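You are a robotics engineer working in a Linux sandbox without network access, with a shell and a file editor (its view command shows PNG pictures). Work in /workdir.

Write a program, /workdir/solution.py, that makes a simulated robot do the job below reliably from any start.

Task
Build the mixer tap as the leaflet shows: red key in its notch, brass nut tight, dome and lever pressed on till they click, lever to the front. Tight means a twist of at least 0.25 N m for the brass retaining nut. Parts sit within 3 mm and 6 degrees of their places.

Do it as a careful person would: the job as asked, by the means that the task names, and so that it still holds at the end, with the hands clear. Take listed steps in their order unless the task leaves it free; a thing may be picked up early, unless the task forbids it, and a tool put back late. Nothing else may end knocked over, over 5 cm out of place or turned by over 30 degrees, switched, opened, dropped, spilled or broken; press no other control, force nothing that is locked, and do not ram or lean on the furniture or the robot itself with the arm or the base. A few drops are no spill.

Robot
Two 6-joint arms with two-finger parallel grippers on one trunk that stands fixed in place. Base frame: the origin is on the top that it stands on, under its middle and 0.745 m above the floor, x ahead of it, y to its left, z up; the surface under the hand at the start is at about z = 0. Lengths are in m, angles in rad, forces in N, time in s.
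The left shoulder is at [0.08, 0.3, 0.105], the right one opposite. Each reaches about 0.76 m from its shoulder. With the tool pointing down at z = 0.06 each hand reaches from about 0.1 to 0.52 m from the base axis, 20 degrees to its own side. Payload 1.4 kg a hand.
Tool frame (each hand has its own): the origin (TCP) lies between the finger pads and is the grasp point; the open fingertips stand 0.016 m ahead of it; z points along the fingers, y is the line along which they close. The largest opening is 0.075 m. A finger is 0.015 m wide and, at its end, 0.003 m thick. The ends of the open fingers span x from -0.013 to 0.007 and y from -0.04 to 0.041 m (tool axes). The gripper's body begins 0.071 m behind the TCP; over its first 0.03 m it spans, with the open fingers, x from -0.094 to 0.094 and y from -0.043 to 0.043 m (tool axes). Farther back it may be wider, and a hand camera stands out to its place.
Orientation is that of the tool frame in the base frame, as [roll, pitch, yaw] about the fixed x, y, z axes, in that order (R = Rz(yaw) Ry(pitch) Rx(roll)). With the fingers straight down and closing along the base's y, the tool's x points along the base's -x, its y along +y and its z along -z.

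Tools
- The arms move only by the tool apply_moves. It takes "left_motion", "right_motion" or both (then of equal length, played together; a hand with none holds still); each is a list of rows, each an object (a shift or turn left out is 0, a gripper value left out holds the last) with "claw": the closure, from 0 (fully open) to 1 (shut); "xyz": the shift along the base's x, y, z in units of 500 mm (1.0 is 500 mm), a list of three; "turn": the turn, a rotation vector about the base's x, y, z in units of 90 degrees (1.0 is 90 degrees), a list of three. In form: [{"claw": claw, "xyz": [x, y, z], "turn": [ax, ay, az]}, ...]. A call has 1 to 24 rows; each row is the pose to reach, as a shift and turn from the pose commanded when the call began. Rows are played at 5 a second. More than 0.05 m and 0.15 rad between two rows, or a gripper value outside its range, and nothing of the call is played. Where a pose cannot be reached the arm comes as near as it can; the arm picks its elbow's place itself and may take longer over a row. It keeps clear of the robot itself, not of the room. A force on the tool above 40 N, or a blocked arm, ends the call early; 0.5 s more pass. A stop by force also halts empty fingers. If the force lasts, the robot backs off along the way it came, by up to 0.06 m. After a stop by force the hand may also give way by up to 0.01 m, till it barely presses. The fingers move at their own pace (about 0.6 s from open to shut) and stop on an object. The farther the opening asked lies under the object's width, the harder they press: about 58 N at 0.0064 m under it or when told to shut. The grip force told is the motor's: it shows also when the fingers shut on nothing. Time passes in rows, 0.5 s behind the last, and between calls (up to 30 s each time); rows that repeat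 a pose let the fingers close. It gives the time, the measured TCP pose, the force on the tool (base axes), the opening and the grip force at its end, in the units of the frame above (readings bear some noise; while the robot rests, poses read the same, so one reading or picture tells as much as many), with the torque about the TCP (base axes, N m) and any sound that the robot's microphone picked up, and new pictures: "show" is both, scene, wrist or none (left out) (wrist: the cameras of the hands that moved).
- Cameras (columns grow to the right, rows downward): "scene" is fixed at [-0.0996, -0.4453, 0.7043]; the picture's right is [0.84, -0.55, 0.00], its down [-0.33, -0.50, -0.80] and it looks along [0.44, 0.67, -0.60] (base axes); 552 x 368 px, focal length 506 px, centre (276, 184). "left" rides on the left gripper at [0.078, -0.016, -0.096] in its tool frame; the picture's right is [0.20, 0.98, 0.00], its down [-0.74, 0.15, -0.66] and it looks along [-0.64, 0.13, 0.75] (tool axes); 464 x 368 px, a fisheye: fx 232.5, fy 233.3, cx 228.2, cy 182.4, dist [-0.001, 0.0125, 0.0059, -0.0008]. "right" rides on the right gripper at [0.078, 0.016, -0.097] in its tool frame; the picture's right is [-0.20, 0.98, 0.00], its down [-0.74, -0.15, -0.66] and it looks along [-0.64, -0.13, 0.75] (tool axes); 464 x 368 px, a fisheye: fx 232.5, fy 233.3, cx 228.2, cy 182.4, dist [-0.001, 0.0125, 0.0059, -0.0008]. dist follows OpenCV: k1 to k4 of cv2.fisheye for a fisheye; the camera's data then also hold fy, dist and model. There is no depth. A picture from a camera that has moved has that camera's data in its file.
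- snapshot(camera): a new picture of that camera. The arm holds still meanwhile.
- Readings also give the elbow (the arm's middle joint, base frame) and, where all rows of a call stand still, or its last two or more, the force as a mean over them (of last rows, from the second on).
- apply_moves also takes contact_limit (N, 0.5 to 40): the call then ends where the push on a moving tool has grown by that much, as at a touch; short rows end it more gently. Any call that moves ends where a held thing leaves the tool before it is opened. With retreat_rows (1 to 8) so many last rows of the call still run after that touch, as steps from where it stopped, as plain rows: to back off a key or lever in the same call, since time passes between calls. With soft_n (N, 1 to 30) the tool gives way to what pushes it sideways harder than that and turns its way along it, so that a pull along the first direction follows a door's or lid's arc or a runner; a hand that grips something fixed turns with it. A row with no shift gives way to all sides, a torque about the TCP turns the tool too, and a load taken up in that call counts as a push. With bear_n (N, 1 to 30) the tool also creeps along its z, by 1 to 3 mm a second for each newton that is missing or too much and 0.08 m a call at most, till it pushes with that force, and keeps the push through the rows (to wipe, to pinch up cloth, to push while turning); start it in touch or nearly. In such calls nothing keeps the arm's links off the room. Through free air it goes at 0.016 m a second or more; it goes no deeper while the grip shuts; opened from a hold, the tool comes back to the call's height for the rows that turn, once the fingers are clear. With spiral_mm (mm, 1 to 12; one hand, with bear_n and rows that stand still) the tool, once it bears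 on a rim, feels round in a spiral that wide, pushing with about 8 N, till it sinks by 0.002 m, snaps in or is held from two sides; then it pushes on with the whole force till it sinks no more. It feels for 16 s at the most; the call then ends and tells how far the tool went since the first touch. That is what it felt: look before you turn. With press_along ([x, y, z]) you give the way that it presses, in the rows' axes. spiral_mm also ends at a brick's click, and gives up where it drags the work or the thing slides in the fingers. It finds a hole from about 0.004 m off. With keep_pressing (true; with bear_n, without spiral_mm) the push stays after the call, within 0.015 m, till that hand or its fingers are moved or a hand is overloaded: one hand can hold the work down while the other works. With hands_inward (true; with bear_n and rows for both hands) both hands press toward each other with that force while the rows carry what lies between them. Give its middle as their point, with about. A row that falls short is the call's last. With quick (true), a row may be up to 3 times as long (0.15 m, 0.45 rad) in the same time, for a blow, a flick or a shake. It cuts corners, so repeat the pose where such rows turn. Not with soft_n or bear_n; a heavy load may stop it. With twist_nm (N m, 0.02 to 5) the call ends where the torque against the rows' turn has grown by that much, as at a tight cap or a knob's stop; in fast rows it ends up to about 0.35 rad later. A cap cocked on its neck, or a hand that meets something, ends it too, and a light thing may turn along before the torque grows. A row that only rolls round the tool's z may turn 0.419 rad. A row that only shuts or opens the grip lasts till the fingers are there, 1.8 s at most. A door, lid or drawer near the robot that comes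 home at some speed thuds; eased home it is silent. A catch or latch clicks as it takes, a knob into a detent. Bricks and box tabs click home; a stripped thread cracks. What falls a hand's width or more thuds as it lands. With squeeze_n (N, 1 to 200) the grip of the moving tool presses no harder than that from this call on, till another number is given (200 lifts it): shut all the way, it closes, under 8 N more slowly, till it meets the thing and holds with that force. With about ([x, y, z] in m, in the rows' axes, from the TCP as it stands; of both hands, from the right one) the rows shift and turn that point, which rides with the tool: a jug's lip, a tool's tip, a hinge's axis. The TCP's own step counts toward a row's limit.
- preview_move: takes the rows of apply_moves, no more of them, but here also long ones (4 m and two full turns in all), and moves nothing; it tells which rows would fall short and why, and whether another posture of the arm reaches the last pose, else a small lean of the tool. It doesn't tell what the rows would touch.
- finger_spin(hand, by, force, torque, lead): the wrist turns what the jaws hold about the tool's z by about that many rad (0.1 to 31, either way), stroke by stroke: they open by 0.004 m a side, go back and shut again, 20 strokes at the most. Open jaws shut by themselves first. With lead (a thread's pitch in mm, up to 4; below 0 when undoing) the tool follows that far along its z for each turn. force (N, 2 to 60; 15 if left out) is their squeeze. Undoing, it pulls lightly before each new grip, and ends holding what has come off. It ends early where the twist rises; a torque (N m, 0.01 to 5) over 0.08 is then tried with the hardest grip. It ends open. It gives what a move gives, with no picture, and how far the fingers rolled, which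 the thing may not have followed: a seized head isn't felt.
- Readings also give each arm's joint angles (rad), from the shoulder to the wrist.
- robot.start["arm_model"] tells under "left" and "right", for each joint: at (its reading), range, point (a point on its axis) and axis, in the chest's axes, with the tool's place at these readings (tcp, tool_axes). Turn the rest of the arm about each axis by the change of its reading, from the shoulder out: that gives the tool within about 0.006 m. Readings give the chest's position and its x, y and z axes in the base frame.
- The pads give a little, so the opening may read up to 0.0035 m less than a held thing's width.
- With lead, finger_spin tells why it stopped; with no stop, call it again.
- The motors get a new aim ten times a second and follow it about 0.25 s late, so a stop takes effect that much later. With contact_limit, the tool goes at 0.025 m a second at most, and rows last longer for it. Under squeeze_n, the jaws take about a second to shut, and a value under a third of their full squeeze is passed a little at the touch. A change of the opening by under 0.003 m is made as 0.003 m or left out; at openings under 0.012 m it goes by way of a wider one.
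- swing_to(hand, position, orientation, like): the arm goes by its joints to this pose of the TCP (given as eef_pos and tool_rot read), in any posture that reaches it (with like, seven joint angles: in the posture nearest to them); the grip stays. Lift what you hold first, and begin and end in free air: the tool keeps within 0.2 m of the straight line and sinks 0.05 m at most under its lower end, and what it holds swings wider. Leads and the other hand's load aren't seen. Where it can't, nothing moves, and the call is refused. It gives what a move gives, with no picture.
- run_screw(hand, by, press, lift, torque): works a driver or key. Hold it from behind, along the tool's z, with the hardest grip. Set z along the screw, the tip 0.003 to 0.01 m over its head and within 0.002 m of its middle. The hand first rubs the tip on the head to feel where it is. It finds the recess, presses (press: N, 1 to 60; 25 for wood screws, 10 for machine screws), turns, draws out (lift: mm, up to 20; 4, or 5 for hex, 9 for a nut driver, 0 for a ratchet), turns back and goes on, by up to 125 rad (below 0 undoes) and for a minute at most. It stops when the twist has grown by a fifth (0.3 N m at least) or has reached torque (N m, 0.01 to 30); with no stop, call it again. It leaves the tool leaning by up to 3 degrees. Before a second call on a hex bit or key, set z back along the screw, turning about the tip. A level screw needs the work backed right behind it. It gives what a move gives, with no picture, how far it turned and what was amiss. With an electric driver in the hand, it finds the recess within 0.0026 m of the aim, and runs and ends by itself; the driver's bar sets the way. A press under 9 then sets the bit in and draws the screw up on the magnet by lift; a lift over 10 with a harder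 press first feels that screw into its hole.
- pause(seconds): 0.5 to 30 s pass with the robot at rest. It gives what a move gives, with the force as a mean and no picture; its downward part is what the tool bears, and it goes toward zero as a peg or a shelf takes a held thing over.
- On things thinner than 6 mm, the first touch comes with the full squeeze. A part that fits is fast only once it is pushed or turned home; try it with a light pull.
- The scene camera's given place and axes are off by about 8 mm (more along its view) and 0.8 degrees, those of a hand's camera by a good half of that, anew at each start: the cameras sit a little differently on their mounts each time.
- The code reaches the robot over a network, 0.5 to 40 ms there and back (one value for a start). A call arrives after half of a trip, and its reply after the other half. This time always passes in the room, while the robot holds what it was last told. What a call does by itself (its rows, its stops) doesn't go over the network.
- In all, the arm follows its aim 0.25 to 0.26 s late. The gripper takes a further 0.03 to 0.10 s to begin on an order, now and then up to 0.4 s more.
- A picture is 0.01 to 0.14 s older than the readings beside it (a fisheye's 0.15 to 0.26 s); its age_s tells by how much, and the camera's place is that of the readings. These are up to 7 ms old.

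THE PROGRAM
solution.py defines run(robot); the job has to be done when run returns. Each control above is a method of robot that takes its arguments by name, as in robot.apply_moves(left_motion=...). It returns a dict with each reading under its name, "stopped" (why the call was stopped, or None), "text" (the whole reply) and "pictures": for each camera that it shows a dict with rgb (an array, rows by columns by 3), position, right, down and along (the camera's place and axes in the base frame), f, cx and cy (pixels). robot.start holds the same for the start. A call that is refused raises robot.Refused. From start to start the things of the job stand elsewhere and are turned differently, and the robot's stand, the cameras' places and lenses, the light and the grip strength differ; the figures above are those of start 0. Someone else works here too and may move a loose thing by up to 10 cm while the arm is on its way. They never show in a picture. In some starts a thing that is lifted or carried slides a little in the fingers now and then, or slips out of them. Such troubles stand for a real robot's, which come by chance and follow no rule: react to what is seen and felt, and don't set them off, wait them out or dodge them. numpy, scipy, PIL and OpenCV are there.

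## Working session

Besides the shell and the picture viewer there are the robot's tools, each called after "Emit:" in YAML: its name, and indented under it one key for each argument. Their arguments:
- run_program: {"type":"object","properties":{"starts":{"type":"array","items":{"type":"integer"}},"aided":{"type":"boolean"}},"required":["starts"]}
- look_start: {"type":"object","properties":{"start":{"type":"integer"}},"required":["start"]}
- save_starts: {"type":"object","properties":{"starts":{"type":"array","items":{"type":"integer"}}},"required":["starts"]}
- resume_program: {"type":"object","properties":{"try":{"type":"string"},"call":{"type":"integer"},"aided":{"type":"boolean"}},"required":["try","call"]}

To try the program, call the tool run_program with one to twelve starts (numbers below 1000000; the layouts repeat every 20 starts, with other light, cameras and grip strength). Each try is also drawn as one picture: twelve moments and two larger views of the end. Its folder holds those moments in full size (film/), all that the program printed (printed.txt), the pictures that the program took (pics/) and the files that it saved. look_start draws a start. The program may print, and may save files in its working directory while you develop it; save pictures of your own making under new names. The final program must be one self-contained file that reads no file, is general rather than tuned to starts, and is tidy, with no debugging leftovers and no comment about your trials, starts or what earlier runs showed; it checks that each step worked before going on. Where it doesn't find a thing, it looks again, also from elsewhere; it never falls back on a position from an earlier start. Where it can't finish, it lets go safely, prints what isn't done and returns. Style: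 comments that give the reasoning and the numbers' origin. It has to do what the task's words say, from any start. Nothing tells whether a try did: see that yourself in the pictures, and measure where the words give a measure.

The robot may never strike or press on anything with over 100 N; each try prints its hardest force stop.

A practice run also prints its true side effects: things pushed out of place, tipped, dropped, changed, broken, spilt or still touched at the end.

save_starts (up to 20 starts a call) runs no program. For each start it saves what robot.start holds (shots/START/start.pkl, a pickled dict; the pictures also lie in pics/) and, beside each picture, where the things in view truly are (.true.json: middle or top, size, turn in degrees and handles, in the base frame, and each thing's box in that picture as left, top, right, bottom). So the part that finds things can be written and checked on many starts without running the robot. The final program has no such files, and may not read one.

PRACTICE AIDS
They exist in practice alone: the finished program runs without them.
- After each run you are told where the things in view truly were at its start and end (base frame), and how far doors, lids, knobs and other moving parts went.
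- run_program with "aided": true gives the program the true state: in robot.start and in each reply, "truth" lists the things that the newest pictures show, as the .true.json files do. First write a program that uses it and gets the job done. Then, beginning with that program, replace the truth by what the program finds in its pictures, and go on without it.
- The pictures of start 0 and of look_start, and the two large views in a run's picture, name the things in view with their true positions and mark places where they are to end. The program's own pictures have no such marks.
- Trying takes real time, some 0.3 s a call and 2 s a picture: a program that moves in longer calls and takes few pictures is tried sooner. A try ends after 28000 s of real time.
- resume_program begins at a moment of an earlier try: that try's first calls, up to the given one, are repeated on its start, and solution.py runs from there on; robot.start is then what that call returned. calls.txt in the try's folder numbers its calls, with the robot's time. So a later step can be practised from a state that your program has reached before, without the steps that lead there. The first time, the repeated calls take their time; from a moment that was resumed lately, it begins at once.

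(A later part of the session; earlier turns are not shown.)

```bash
cd /workdir && cat src/70_plan.py src/50_rig.py
```

```text
# ---------------------------------------------------------------- choosing grasps

PAD = np.array([3, 0, 9]) * MM      # tool axes; where the pads bear
PAD_OVER_TIP = 8.5 * MM             # over the fingers' lowest corner, at any lean that is used
COMPASS = np.arange(0, 360, 7.5) * DEG
HEADINGS, LEANS = (grid.ravel() for grid in np.meshgrid(COMPASS, np.arange(8, 45, 4) * DEG))
LIFT = 0.05         # the hand comes straight down on a loose part from this height
HOVER = 0.025       # and brings a part to this height over its entry
TUBE_GAPE = 0.055
BRUSHING = -3 * MM  # the balls are thicker than the fingers: a part that lies close by something can still be had

Move = collections.namedtuple("Move", "cost hand grasp place")
NO_MOVE = Move(np.inf, None, None, None)


def fingers_at(height, heading, lean):
    """Tool poses with the pads on the z axis and the fingertips at a height."""
    return shift(z=height + PAD_OVER_TIP) @ leaning(heading, lean) @ shift(*-PAD)


def grasps(part):
    """Tool poses in the part's axes."""
    return fingers_at(part.tip, HEADINGS, LEANS)


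def load_of(part, held):
    """The balls that cover a part, for its pose in the tool's axes."""
    return np.column_stack([carry(held, part.bulk[:, :3]), part.bulk[:, 3]])


def tightness(room, least=2 * MM):
    return np.where(room > least, (5 * MM / np.maximum(room, 2 * MM)) ** 3 + np.maximum(2 * MM - room, 0) / (0.1 * MM), np.inf)


def lean_costs():
    """At a lean of about 16 degrees the wrist is right over the work."""
    return ((LEANS - 16 * DEG) / (16 * DEG)) ** 2


@functools.lru_cache(None)
def own_costs(part):
    """The cost of each grasp wherever the part is."""
    costs = lean_costs()
    if part is CARTRIDGE:
        costs[np.abs(np.sin(2 * HEADINGS)) > 0.01] = np.inf
    if part is LEVER:
        # The blade's direction shows best if it points at the camera, or away from it between the fingers.
        costs += (np.cos(HEADINGS) / np.where(np.sin(HEADINGS) < 0, 0.25, 0.55)) ** 2
    if part.limb:
        for opening in (part.width, (part.width + part.gape) / 2, part.gape):
            balls = hand_balls(opening)
            tools = shift(z=np.linspace(0, LIFT, 6))[:, None] @ grasps(part)
            room = (distance_to(part.limb, carry(tools, balls[:, :3])) - balls[:, 3]).min((0, -1))
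            costs += tightness(room) / 3
    return costs


def strain(hand, *tools):
    """How awkward it is to reach all of these tool poses; infinite out of reach."""
    joints = joints_for(hand.foot, inverse(hand.base) @ np.array(tools)) - hand.offsets
    room = joint_room(joints, STRETCHED).min(0)
    # The farther out the arm is stretched, the less is known of its sag.
    reach = length(tools[0][..., :2, 3] - hand.foot[:2])
    cost = (0.12 / np.maximum(room, 0.01)) ** 2 + (np.maximum(reach - 0.3, 0) / 0.15) ** 2 + (joints[0, ..., 4] / 0.6) ** 2
    return np.where(room > JOINT_MARGIN, cost, np.inf)


def reach_costs(hand, pose, tools, lift, opening, things, least=2 * MM):
    """The cost of coming down along a pose's z to tool poses that are given in its axes."""
    tools = pose @ shift(z=np.linspace(0, lift, 4))[:, None] @ tools
    costs = strain(hand, tools[0], tools[-1])
    within = np.isfinite(costs)
    if within.any():
        costs[within] += tightness(clearance(things, *arm_balls(hand, hand.joints_to_reach(tools[:, within]), opening)).min(0), least)
    return costs


def part_room(part, poses, things):
    return clearance(things, carry(poses, part.bulk[:, :3]), part.bulk[:, 3])


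def lift_for(bench, part):
    """How far a loose part has to go up to be free: farther if it hangs on the tap."""
    pose = bench.loose[part]
    return max(LIFT, (bench.tap[2, 3] + part.entry + HOVER - pose[2, 3]) * bench.over_tap(pose))


def pick_costs(hands, bench, part):
    """For each hand and grasp, the cost of taking a loose part."""
    return own_costs(part) + [reach_costs(hand, bench.loose[part], grasps(part), lift_for(bench, part), part.gape,
                                          bench.things(part), BRUSHING) for hand in hands]


def swivel_room(bench, start, ends):
    """The cost of what the tube comes near to as the spout swivels from one yaw to others."""
    ways = bench.tap @ shift(z=SPOUT.seat) @ turn(2, np.linspace(start, ends, 20))
    return tightness(part_room(SPOUT, ways, bench.fixtures()).min(0) / 4)


def fitting_costs(hand, bench, part, tools):
    """For grasps that go round the compass, the cost of putting the part on the tap, and the part's yaw there."""
    costs = reach_costs(hand, bench.tap @ shift(z=part.seat), tools, part.entry - part.seat + HOVER, part.gape, bench.things(part))
    yaws = wrap(COMPASS)
    # The spout can go on askew and be swivelled to the front then.
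    extra = 1.5 + np.abs(yaws) + swivel_room(bench, 0, yaws) if part is SPOUT else np.full(len(yaws), np.inf if part.keyed else 0)
    extra[0] = 0
    table = np.array([np.roll(costs.reshape(-1, len(yaws)), -k, 1).ravel() + more for k, more in enumerate(extra)])
    return table.min(0), yaws[table.argmin(0)]


@functools.lru_cache(None)
def tube_grasps():
    """Tool poses in the spout's axes that take its tube from above, and what each costs."""
    tools, costs = [], []
    along = np.abs(np.sin(HEADINGS)) > np.cos(16 * DEG)
    for out, roll in itertools.product((0.095, 0.125, 0.15), np.arange(-30, 31, 15) * DEG):
        tools.append(shift(0, -out, 0.0178 + 0.414 * out) @ turn(1, roll) @ fingers_at(-0.014, HEADINGS[along], LEANS[along]))
        costs.append(lean_costs()[along] + (np.cos(HEADINGS[along]) / 0.25) ** 2 + (roll / 0.35) ** 2 + (0.15 - out) / 0.04)
    return np.vstack(tools), np.concatenate(costs)


def swivel_costs(hand, bench, yaws):
    """For each grasp of the tube, the cost of leading it through these yaws."""
    tools, costs = tube_grasps()
    return costs + np.max([reach_costs(hand, bench.tap @ shift(z=SPOUT.seat) @ turn(2, yaw), tools, LIFT, TUBE_GAPE,
                                       bench.things(SPOUT)) for yaw in yaws], 0)


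def spare_places(bench, part):
    """Poses on level ground, clear of all else, at which a part can wait."""
    spots = level_grid(np.array([0.31, 0, 0]), (5, 14), 0.03).reshape(-1, 3)
    poses = (pose_of(spots)[:, None] @ turn(2, COMPASS[::4]) @ part.stances[0]).reshape(-1, 4, 4)
    under = carry(poses, part.bulk[:, :3])[:, :, None] + (part.bulk[:, 3, None, None] + 0.012) * BALL
    floors = bench.floor_at(under[..., :2]).reshape(len(poses), -1)
    poses = (shift(z=floors[:, 0]) @ poses)[np.ptp(floors, axis=1) == 0]
    standing = [(ROOM[1:], shift()), (RESTS + LEAFLET, bench.board), (bench.tap_shape(part)[1:], bench.tap)] + bench.others(part)
    return poses[part_room(part, poses, standing) > 0.015]


def best_few(hands, tools, costs):
    """For each hand that has any: its cheapest grasps and their costs."""
    picked = [(hand, np.argsort(own)[:min(40, np.isfinite(own).sum())], own) for hand, own in zip(hands, costs)]
    return [(hand, tools[some], own[some]) for hand, some, own in picked if len(some)]


def relay(hands, bench, part, carriers, limit=np.inf):
    """The best move of a part to a spare place from which it can go on to the tap, if one costs less than a limit.

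    carriers lists hands with the grasps that they may bring it with, and their costs so far.
    """
    things, places = bench.things(part), spare_places(bench, part)
    takers = best_few(hands, grasps(part), [own_costs(part) + fitting_costs(hand, bench, part, grasps(part))[0] for hand in hands])
    if not (carriers and takers):
        return NO_MOVE
    # Reach alone bounds a place's cost from below; clearance is checked for the best only.
    bounds = sum(np.min([(costs + strain(hand, places[:, None] @ tools)).min(1) for hand, tools, costs in leg], 0)
                 for leg in (carriers, takers))
    best = NO_MOVE
    for index in np.argsort(bounds)[:60]:
        if bounds[index] >= min(best.cost - 0.3, limit):
            break
        there, onward = ([costs + reach_costs(hand, places[index], tools, LIFT, part.gape, things) for hand, tools, costs in leg]
                         for leg in (carriers, takers))
        for (hand, tools, _), costs in zip(carriers, there):
            total = costs.min() + np.concatenate(onward).min()
            if total < min(best.cost, limit):
                best = Move(total, hand, tools[costs.argmin()], places[index])
    return best


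def plan(hands, bench, part, detour):
    """The best next move of a loose part: onto the tap, or to a place on its way.

    A stop on the way lets the other hand take over, or the same hand take it
    from another side. It costs detour more, for each pick is a risk.
    """
    tools, picks = grasps(part), pick_costs(hands, bench, part)
    costs = picks + [fitting_costs(hand, bench, part, tools)[0] for hand in hands]
    side, k = np.unravel_index(costs.argmin(), costs.shape)
    if costs.min() > detour + picks.min():
        move = relay(hands, bench, part, best_few(hands, tools, picks), costs.min() - detour)
        if move.hand is not None:
            return move
    if not np.isfinite(costs.min()):
        raise Setback("no hand can bring the %s to the tap" % part.name)
    return Move(costs.min(), hands[side], tools[k], None)


# ---------------------------------------------------------------- keeping clear

# Balls (x, y, z, radius in mm, tool axes) that cover one finger (y from its pad
# outward), and the gripper's body with its motor, the camera and its stalk.
FINGER_BALLS = np.array([(3, 2, 11, 5), (-4, 2, 8, 5), (3, 3, 1, 5), (-5, 3, 0, 5), (-12, 3, -3, 5), (1, 4, -12, 8),
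                         (-17, 3, -14, 7), (0, 8, -29, 11), (-24, 6, -29, 11), (-1, 12, -52, 17), (-36, 10, -52, 19)]) * MM
HAND_BALLS = np.array([(x, y, -93, 27) for x in (-68, -37, -6) for y in (-32, 0, 32)]
                      + [(-44, 0, -130, 45), (-44, 0, -170, 48), (25, 0, -118, 20), (55, 0, -112, 20),
                         (85, 16, -104, 24), (85, -16, -104, 24)]) * MM
LINK_RADIUS = 0.05


def hand_balls(opening):
    fingers = np.column_stack([both_fingers(FINGER_BALLS[:, :3], opening), np.tile(FINGER_BALLS[:, 3], 2)])
    return np.vstack([fingers, HAND_BALLS])


def arm_balls(hand, joints, opening, load=None):
    """Centres (base frame) and radii of balls that cover an arm and its load."""
    _, elbow, wrist, _, _, tool = hand.true_links(joints)
    own = hand_balls(opening) if load is None else np.vstack([hand_balls(opening), load])
    part = np.linspace(0, 1, 5)[:, None]
    forearm = elbow[..., None, :3, 3] * (1 - part) + wrist[..., None, :3, 3] * part
    return (np.concatenate([carry(tool, own[:, :3]), forearm], -2), np.r_[own[:, 3], np.full(len(part), LINK_RADIUS)])


def clearance(things, centres, radii):
    """The least distance between balls and things, given as (shape, pose)."""
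    least = np.full(centres.shape[:-2], np.inf)
    for shape, pose in things:
        least = np.minimum(least, (distance_to(shape, carry(inverse(pose), centres)) - radii).min(-1))
    return least


# ---------------------------------------------------------------- moving

OPEN = 0.075
JOINT_MARGIN = 0.07     # the command runs ahead of the sagging arm by about this much
STRETCHED = -0.95       # with a straighter elbow than this, the joints' friction is read as 40 N along the arm
STIFFNESS = np.array([80.0, 80, 80, 10, 10, 10])    # N m per rad that a joint lags, felt on a fixed thing


class Rig:
    """The robot, moved and read in true poses."""

    def __init__(self, robot):
        self.robot, self.reply = robot, robot.start
        self.hands = [Hand(side, robot.start) for side in ("left", "right")]
        self.rng = np.random.default_rng(0)
        self.lead = np.zeros(6)     # how far the command has run ahead of the joints since they last were free
        self.clicked = False

    def move(self, hand, rows, **options):
        """Play rows. False if they fell short or met the resistance that was sought; any other stop is a setback."""
        try:
            self.reply = self.robot.apply_moves(**{hand.side + "_motion": rows}, **options)
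        except self.robot.Refused as refusal:
            raise Setback("a move was refused: %s" % refusal)
        self.clicked |= any(sound in str(self.reply.get("heard")) for sound in ("snap", "click"))
        stop = self.reply["stopped"]
        if not stop and "out of reach" not in self.reply["text"]:
            return True
        sought = stop and ("torque" in stop or "blocked" in stop and hand.effort.any())
        self.lead, hand.effort = np.zeros(6), np.zeros(6)
        if stop and not sought:
            raise Setback(stop.split(";")[0])
        return False

    def other(self, hand):
        return self.hands[hand is self.hands[0]]

    def tool(self, hand):
        return hand.true_tool(hand.reading(self.reply))

    def joints(self, hand):
        return joints_for(hand.foot, hand.reading(self.reply))

    def opening(self, hand):
        return self.reply[hand.side + "_gripper_width"]

    def force(self, hand):
        return np.array(self.reply[hand.side + "_contact_force"])

    def torque(self, hand):
        return np.array(self.reply[hand.side + "_moment"])

    def view_of(self, hand, reply):
        view = View(reply["pictures"][hand.side])
        view.hand, view.reading, view.opening = hand, hand.reading(reply), reply[hand.side + "_gripper_width"]
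        hand.place(view)
        return view

    def look(self, hand):
        """A picture, after rows that stand still: it is a quarter second older than its reading."""
        self.move(hand, [{}] * 2, show="wrist")
        return self.view_of(hand, self.reply)

    def jaws(self, hand, opening, squeeze=200):
        self.move(hand, [{"claw": float(np.clip(1 - opening / OPEN, 0, 1))}] * 2, squeeze_n=squeeze)
        return self.opening(hand)

    def play(self, hand, path, **options):
        """Run through joint angles, one set a row.

        Rows count from the last command, and these are reckoned from the last
        reading: so whatever the arm lags behind its command is made up for.
        """
        poses = tool_at(hand.foot, np.asarray(path))
        origin = hand.reading(self.reply)
        for first in range(0, len(poses), 24):
            batch = poses[first:first + 24]
            changes = [gap(origin, pose) for pose in batch]
            rows = [{"xyz": list(change[:3] / 0.5), "turn": list(change[3:] / (90 * DEG))} for change in changes]
            if not self.move(hand, rows, **options):
                return False
            origin = batch[-1]
        self.lead = self.lead + path[-1] - self.joints(hand)
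        return True

    def follow(self, hand, tools, **options):
        """Run through tool poses, one a row."""
        path = hand.joints_to_reach(tools)
        if joint_room(path).min() < 0:
            raise Setback("the %s arm cannot reach along that way" % hand.side)
        return self.play(hand, path, **options)

    def glide(self, hand, goal, step=0.025):
        """Take the tool straight to a goal."""
        change = gap(self.tool(hand), goal)
        self.follow(hand, blend(self.tool(hand), goal, int(max(length(change[:3]) / step, length(change[3:]) / 0.12)) + 1))

    def settle(self, hand, goal, within=0.7 * MM):
        """Glide to a goal in free air and correct till friction has let the tool get there."""
        for share in (1, 1, 0.7, 0.7, 0.7):
            change = gap(self.tool(hand), goal)
            if length(change[:3] * [1, 1, 0.5]) < within and length(change[3:]) < 0.6 * DEG:
                break
            self.glide(hand, moved(self.tool(hand), change * share))
        self.lead = np.zeros(6)

    def bear(self, hand, goal, point, force=(0, 0, 0), torque=(0, 0, 0)):
        """Step toward a goal while bearing on a point with a force and a torque.

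        A command that merely lies beyond the work would tip the soft wrist and
        wedge the part. So each joint is led by just what its share of the load bends it.
        """
        joints = self.joints(hand)
        effort = jacobian(joints, point - hand.foot).T @ np.r_[force, torque]
        more, hand.effort = (effort - hand.effort) / STIFFNESS, effort
        aim = np.clip(hand.joints_to_reach(goal) + more + self.lead, JOINT_LOW + 0.04, JOINT_HIGH - 0.04) - self.lead
        return self.play(hand, self.sweep(hand, joints, aim))

    def ease(self, hand):
        """Take the command back to where the arm is, so that it bears on nothing."""
        joints, hand.effort = self.joints(hand), np.zeros(6)
        self.play(hand, self.sweep(hand, joints, joints - self.lead))
        self.lead = np.zeros(6)

    def sweep(self, hand, start, goal):
        """Joint angles from start to goal, in steps that are short enough for rows."""
        tools = tool_at(hand.foot, np.linspace(start, goal, 13))
        steps = np.array([gap(a, b) for a, b in zip(tools, tools[1:])])
        count = int(12 * max(length(steps[:, :3]).max() / 0.035, length(steps[:, 3:]).max() / 0.12)) + 1
        return np.linspace(start, goal, count + 1)[1:]

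    def room(self, hand, joints, things, load=None):
        """The clearances of an arm from things and from the other arm."""
        centres, radii = arm_balls(hand, joints, self.opening(hand), load)
        idle = self.other(hand)
        others, sizes = (part[2 * len(FINGER_BALLS) - 1::2] for part in arm_balls(idle, self.joints(idle), OPEN))
        # The robot itself refuses to bring its arms within some centimetres.
        apart = (length(centres[..., ::3, None, :] - others) - sizes - radii[::3, None]).min((-1, -2)) - 0.05
        return np.stack([clearance(things, centres, radii), apart], -1)

    def way_to(self, hand, goal, things, load):
        """Joint angles from where the arm is to a goal, between which it keeps clear of things."""
        start = self.joints(hand)
        ends = self.room(hand, np.array([start, goal]), things, load=load)
        for spread in np.linspace(0, 1, 500):
            # Stops on the way are the ends, or what lies between, with shoulder and forearm raised.
            parts = np.sort(self.rng.uniform(-0.3, 1.3, self.rng.integers(1, 4) if spread else 0)).clip(0, 1)
            stops = start + parts[:, None] * (goal - start) + self.rng.normal(size=(len(parts), 6)) * 0.3 * spread * self.rng.random()
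            stops += self.rng.uniform(0.1, 0.35 + 1.2 * spread, (len(parts), 1)) \
                * self.rng.uniform([0, -0.7, -0.9, 0, 0, 0], [0, -0.1, 0, 0.6, 0, 0], (len(parts), 6))
            stops[:, 2] = np.maximum(stops[:, 2], STRETCHED + 0.1)
            stops = [start, *np.clip(stops, JOINT_LOW + 0.12, JOINT_HIGH - 0.12), goal]
            path = np.vstack([np.linspace(a, b, 16) for a, b in zip(stops, stops[1:])])
            tcp = tool_at(hand.foot, path)[:, :3, 3]
            # Keep 25 mm off (15 if that is hard), or as much as the nearer end of the way allows.
            wanted = np.min([room + 0.3 * length(tcp - end)[:, None] for room, end in zip(ends, tcp[[0, -1]])], 0)
            wanted = np.minimum(wanted, 0.025 - 0.01 * spread) - 0.002 - 0.004 * spread
            if (self.room(hand, path, things, load=load) >= wanted).all():
                return stops
        raise Setback("the %s arm finds no clear way" % hand.side)

    def travel(self, hand, goal, things, load=None):
        """Take the arm to joint angles, round whatever is in the way."""
        if joint_room(goal) < 0:
            raise Setback("the %s arm cannot reach that pose" % hand.side)
        for _ in range(3):
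            way = self.way_to(hand, goal, things, load)
            self.play(hand, np.vstack([self.sweep(hand, a, b) for a, b in zip(way, way[1:])]))
            if np.abs(self.joints(hand) - goal).max() < 0.12:
                return
        raise Setback("the %s arm does not get where it is sent" % hand.side)
```

```bash
cd /workdir && cat dev/d0.py dev/drops.py dev/rec.py dev/score.py tr.sh dev/fake.py dev/falldata.py dev/tresc.py
```

```text
NAMES={'granite offcut with the tap body':'tap','swivel spout':'spout','tap cartridge':'cartridge','brass retaining nut':'nut','chrome dome':'dome','tap lever':'lever','tap kit board':'board','mixer tap leaflet':'leaflet'}
def true_poses(things):
    o={}
    for t in things:
        n=NAMES.get(t['name']); c=np.array(t['centre']); Y=turn(2,t['yaw']*DEG)
        if n=='tap': o[n]=shift(c[0],c[1],t['foot_top_z'][1])@Y@shift(y=0.0453)
        elif n=='spout': o[n]=shift(*c)@Y@turn(0,t['tilt']*DEG)@shift(0,0.081,-0.0455)
        elif n=='board': o[n]=shift(c[0],c[1],0.009)@Y@turn(2,np.pi/2)
        elif n=='leaflet': o[n]=shift(c[0],c[1],0)@Y
        elif n: o[n]=shift(*c)@Y@shift(0,{'lever':.0405,'cartridge':.0015}.get(n,0),-{'lever':.0158,'cartridge':.0337,'nut':.007,'dome':.0142}[n])
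    return o
BY={p.name:p for p in PARTS}
def truth(robot):
    T={}
    for l in robot.log: T.update(true_poses(l[2].get('truth',[])))
    return T
def mm(g): return (np.asarray(g)*np.repeat([1000,57.3],3)[:len(g)]).round(1)
def tr(name):
    for l in REC.log[::-1]:
        for t in l[2].get('truth',[]):
            if NAMES.get(t['name'])==name: return (t['centre'],t['yaw'],t['tilt'],t['foot_top_z'][0])
def fmt(a):
    if isinstance(a,np.ndarray): return ' '.join('%g'%v for v in (mm(a) if a.shape==(6,) else a.round(2))).join('[]')
    return '%.2f'%a if isinstance(a,float) else str(a)
CUR=[None]; OUT=[]
def trace(tag,*a):
    if tag=='plan': CUR[0]=a[0]
    if tag=='setback' and not isinstance(a[0],Setback): print(traceback.format_exc(limit=-3)[-700:])
    line='%d %s %s'%(BASE+len(REC.log)-1,tag,' '.join(fmt(x) for x in a))
    if tag.split()[0] in('lower','dab','press','held','stroke','twist','on','aim') and CUR[0] and tr(CUR[0]): line+=' T'+str(tr(CUR[0]))
    if tag.split()[0] in('find','see') and tag.split()[1] in BY and tr(tag.split()[1]): line+=' T'+str(tr(tag.split()[1]))
    open('trace.txt','a').write(line+'\n')
BASE=0
def mark(tag,job,*more):
    """state for resuming"""
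    n=BASE+len(REC.log)-1; g=job.grip; b=job.bench
    more=[m.name if isinstance(m,Part) else m for m in more]
    pickle.dump(dict(hands=[h.__dict__ for h in job.rig.hands],lead=job.rig.lead,board=b.board,tap=b.tap,loose={p.name:v for p,v in b.loose.items()},fitted={p.name:v for p,v in b.fitted.items()},
       grip=g and (g.hand.side,g.part.name,g.held),done=[p.name for p in job.done],turned=job.turned,more=more,tag=tag),open('state%d.pkl'%n,'wb'))
    open('trace.txt','a').write('%d STATE %s\n'%(n,tag))
def load_state(robot,run,n):
    global BASE; BASE=n
    d=pickle.load(open('/workdir/runs/%s/state%d.pkl'%(run,n),'rb'))
    job=Job.__new__(Job); rig=job.rig=Rig.__new__(Rig); rig.robot=robot; rig.reply=robot.start; rig.rng=np.random.default_rng(0); rig.hands=[]; rig.lead=d['lead']; rig.clicked=False
    for hd in d['hands']:
        h=Hand.__new__(Hand); h.__dict__.update(hd); rig.hands.append(h)
    b=job.bench=Bench(); b.board=d['board']; b.tap=d['tap']; b.loose={BY[k]:v for k,v in d['loose'].items()}; b.fitted={BY[k]:v for k,v in d['fitted'].items()}
    job.done=[BY[k] for k in d['done']]; job.turned=d['turned']; job.stuck=None; b.lost=set()
    g=d['grip']; job.grip=g and Grip(rig,rig.hands[g[0]=='right'],BY[g[1]],*g[2:]); CUR[0]=g and g[1]
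    return job,d['more']
def arm_drop(job,rng):
    rig=job.rig; real=rig.move
    def move(hand,rows,**o):
        if job.grip is None or len(rows)<4 or 'claw' in rows[0]: return real(hand,rows,**o)
        rig.move=real
        k=int(rng.integers(1,len(rows))); rows=[dict(r) for r in rows[:k+4]]
        rows[k]['claw']=float(1-(job.grip.part.width+0.007)/OPEN)
        real(hand,rows,**o); trace('DROP',job.grip.part.name,k,len(rows))
        raise Setback('dropped')
    rig.move=move
    return lambda:setattr(rig,'move',real)
def dev(robot):
    job=Job(robot); rig,bench=job.rig,job.bench
    job.begin(); mark('survey',job)
    rng=np.random.default_rng(int(abs(bench.tap[0,3])*1e6))
    for part in (CARTRIDGE,LEVER,DOME,NUT,SPOUT):
        disarm=lambda:None
        try:
            move=plan(rig.hands,bench,part,100)
            trace("plan", part.name, move.hand.side)
            job.take(part,move.hand,move.grasp); grip=job.grip
            disarm=arm_drop(job,rng)
            costs, yaws = fitting_costs(grip.hand, bench, part, turn(2, COMPASS) @ inverse(grip.held))
            if np.isfinite(costs[0]): job.go_to(grip.hand,grip.tool_for(bench.tap@turn(2,yaws[0])@shift(z=part.entry+HOVER)))
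            else: job.set_down()
        except Setback as e: print(part.name,e)
        disarm(); job.grip=None
        try:
            job.draw_back(); survey(rig,rig.hands,bench.things()+UNKNOWN); mark('dropped',job,part); print(part.name,tr(part.name))
        except Setback as e: print('survey',e)


import pickle, time, traceback
class Rec:
    def __init__(s, robot):
        s.r = robot; s.start = robot.start; s.Refused = robot.Refused; s.log = [('start', {}, robot.start)]
    def __getattr__(s, name):
        f = getattr(s.r, name)
        def g(**kw):
            r = f(**kw); s.log.append((name, kw, r))
            t = r.get('text', '')
            if (r.get('stopped') and 'torque' not in r['stopped']) or 'out of reach' in t or r.get('heard'):
                line='%d !! %s %s %s' % (BASE+len(s.log) - 1, (r.get('stopped') or '')[:90], r.get('heard') or '', [l[-70:] for l in t.split('\n') if 'out of reach' in l] or '')
                open('trace.txt','a').write(line+'\n')
            return r
        return g
    def save(s): pickle.dump(s.log, open('log.pkl', 'wb'))
np.set_printoptions(precision=4, suppress=True, linewidth=170)
_inner = globals().get('run')
def run(robot):
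    global REC
    rec = REC = Rec(robot); t0=time.time()
    try: (globals().get('dev') or _inner)(rec)
    except Setback as e: print('SETBACK',e)
    except Exception: print(traceback.format_exc(limit=-3)[-900:])
    finally: rec.save(); print('real %.0f s'%(time.time()-t0))
"""final truth of a run: yaws relative to the slab, offsets from the ideal places"""
exec(open('/workdir/dev/lib.py').read())
for run in sorted(glob.glob('/workdir/runs/%s_start*'%sys.argv[1]),key=lambda r:int(r.split('start')[-1])):
    run=run.split('/')[-1]; log=L(run); T={}; T0={}
    for l in log:
        for t in l[2].get('truth',[]): T[NAMES.get(t['name'])]=t; T0.setdefault(NAMES.get(t['name']),t)
    if 'tap' not in T: print(run,'no truth'); continue
    y=T['tap']['yaw']; w=lambda a:(a+180)%360-180
    print('%-14s calls %4d'%(run,len(log)),' '.join('%s z%.0f y%+.0f t%d |'%(n[:3],T[n]['centre'][2]*1000,w(T[n]['yaw']-y)*(n in('spout','cartridge','lever')),T[n]['tilt']) for n in('spout','cartridge','nut','dome','lever')),
      'slab moved %.0f mm %.0f deg'%(length(np.subtract(T['tap']['centre'],T0['tap']['centre']))*1000,w(y-T0['tap']['yaw'])),open('/workdir/runs/%s/printed.txt'%run).read().count('Setback'))
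#!/bin/bash
# tr.sh RUN_startS [from] [to] : compact trace
awk -v a=${2:-0} -v b=${3:-99999} '$1>=a && $1<=b' runs/$1/trace.txt | cut -c1-150 | awk '{k=$2; if((k=="lower"||k=="press"||k=="stroke")&&k==p){n++; last=$0; next} if(n>0){print last}; n=0; if(k!="STATE")print; p=k}'
def fake_job(run,n,call=None):
    """a Job as it stood at a saved state, without a robot"""
    hands,d=ST('%s/state%d.pkl'%(run,n)); log=L(run)
    job=Job.__new__(Job); rig=job.rig=Rig.__new__(Rig); rig.reply=log[call or n][2]; rig.rng=np.random.default_rng(0); rig.hands=list(hands.values()); rig.lead=d['lead']; rig.clicked=False
    b=job.bench=Bench(); b.board=d['board']; b.tap=d['tap']; b.loose={BY[k]:v for k,v in d['loose'].items()}; b.fitted={BY[k]:v for k,v in d['fitted'].items()}
    job.done=[BY[k] for k in d['done']]; job.turned=d['turned']; job.stuck=None; b.lost=set(); g=d['grip']; job.grip=g and Grip(rig,hands[g[0]],BY[g[1]],*g[2:])
    return job,log
def trace(*a): pass
def mark(*a): pass
"""FALLS: (name, partname); fall(name) -> hands, bench, views, earlier views, earlier loose, truth"""
exec(open('/workdir/dev/dropdata.py').read())
def natural(run,pn):
    """first survey and the survey after the last drop of a full run"""
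    f='/workdir/dev/cache/fall_%s.pkl'%run
    if not os.path.exists(f):
        log=L(run); hands,_,_,_=RS(run); tl=[l.split() for l in open('/workdir/runs/%s/trace.txt'%run)]
        n=[int(l[0]) for l in tl if l[1]=='!!' and 'left the tool' in ' '.join(l)][-1]
        idx=[]
        for i in pics(log):
            if i>n:
                side=list(log[i][2]['pictures'])[0]; q=joints_for(hands[side].foot,read_pose(log[i][2],side))
                if np.abs(postures(hands[side])-q).max(1).min()<0.12: idx.append(i)
        idx=idx[:12]; first=pics(log)[1:13]; T={}
        for i in idx: T.update({NAMES.get(t['name']):t for t in log[i][2]['truth']})
        pickle.dump(({k:h.__dict__ for k,h in hands.items()},[log[i] for i in first],[log[i] for i in idx],TT(log,first[-1]),TT(log,idx[-1]),T),open(f,'wb'))
    hd,a,b,T0,T1,T=pickle.load(open(f,'rb')); hands={}
    for k in hd: h=Hand.__new__(Hand); h.__dict__.update(hd[k]); hands[k]=h
    bench=bench_of({**T0,**T1}); bench.lost=set(); del bench.loose[BY[pn]]
    for P in list(bench.loose):
        if bench.over_tap(bench.loose[P]): bench.note(P,bench.loose[P])
    return hands,bench,[HV(b,i,hands) for i in range(len(b))],[HV(a,i,hands) for i in range(len(a))],{P:T0[P.name] for P in PARTS},T[pn]
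FALLS=[(n,p) for n,_,p in DROPS]+[('031_start20','spout'),('031_start27','cartridge'),('027_start0','spout')]
def fall(name):
    pn=dict(FALLS)[name]
    if not name.startswith('029'): return natural(name,pn)
    prev=[p for n,p,_ in DROPS if n==name][0]
    hands,bench,views,T=survey_of(name); _,b0,before,T0=survey_of(prev)
    for v in before: v.hand=hands[v.hand.side]
    bench.loose.pop(BY[pn],None)
    return hands,bench,views,before,dict(b0.loose),T.get(pn)
exec(open('/workdir/dev/lib.py').read()); exec(open('/workdir/dev/falldata.py').read())
P={**pickle.load(open('/workdir/dev/cache/fallen0.pkl','rb')),**pickle.load(open('/workdir/dev/cache/fallen1.pkl','rb'))}
for name,pn in sorted(FALLS,key=lambda d:d[1])[int(sys.argv[1])::2]:
    if name not in P or lean_of(P[name])<5*DEG: continue
    hands,bench,views,before,old,t=fall(name); part=BY[pn]; hands=[hands['left'],hands['right']]; bench.loose[part]=P[name]
    t0=time.time(); f=has_fallen(hands,bench,part)
    try:
        m=plan_rescue(hands,bench,part) if f else plan(hands,bench,part,4); r='%s %.1f'%(m.hand.side,m.cost)
        if f: r+=' lean %.0f pick %.1f'%(np.degrees(np.arccos(-(P[name]@m.grasp)[2,2])),m.cost-meeting(hands,m.hand,bench,part,m.grasp).cost)
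    except Setback as e: r=str(e)+' min %.1f'%waist_costs(hands,bench,part).min()
    print('%-9s %-16s lean %3d at %s fallen %d %s (%.0f s)'%(pn,name,np.degrees(lean_of(P[name])),t['centre'],f,r,time.time()-t0),flush=True)
```

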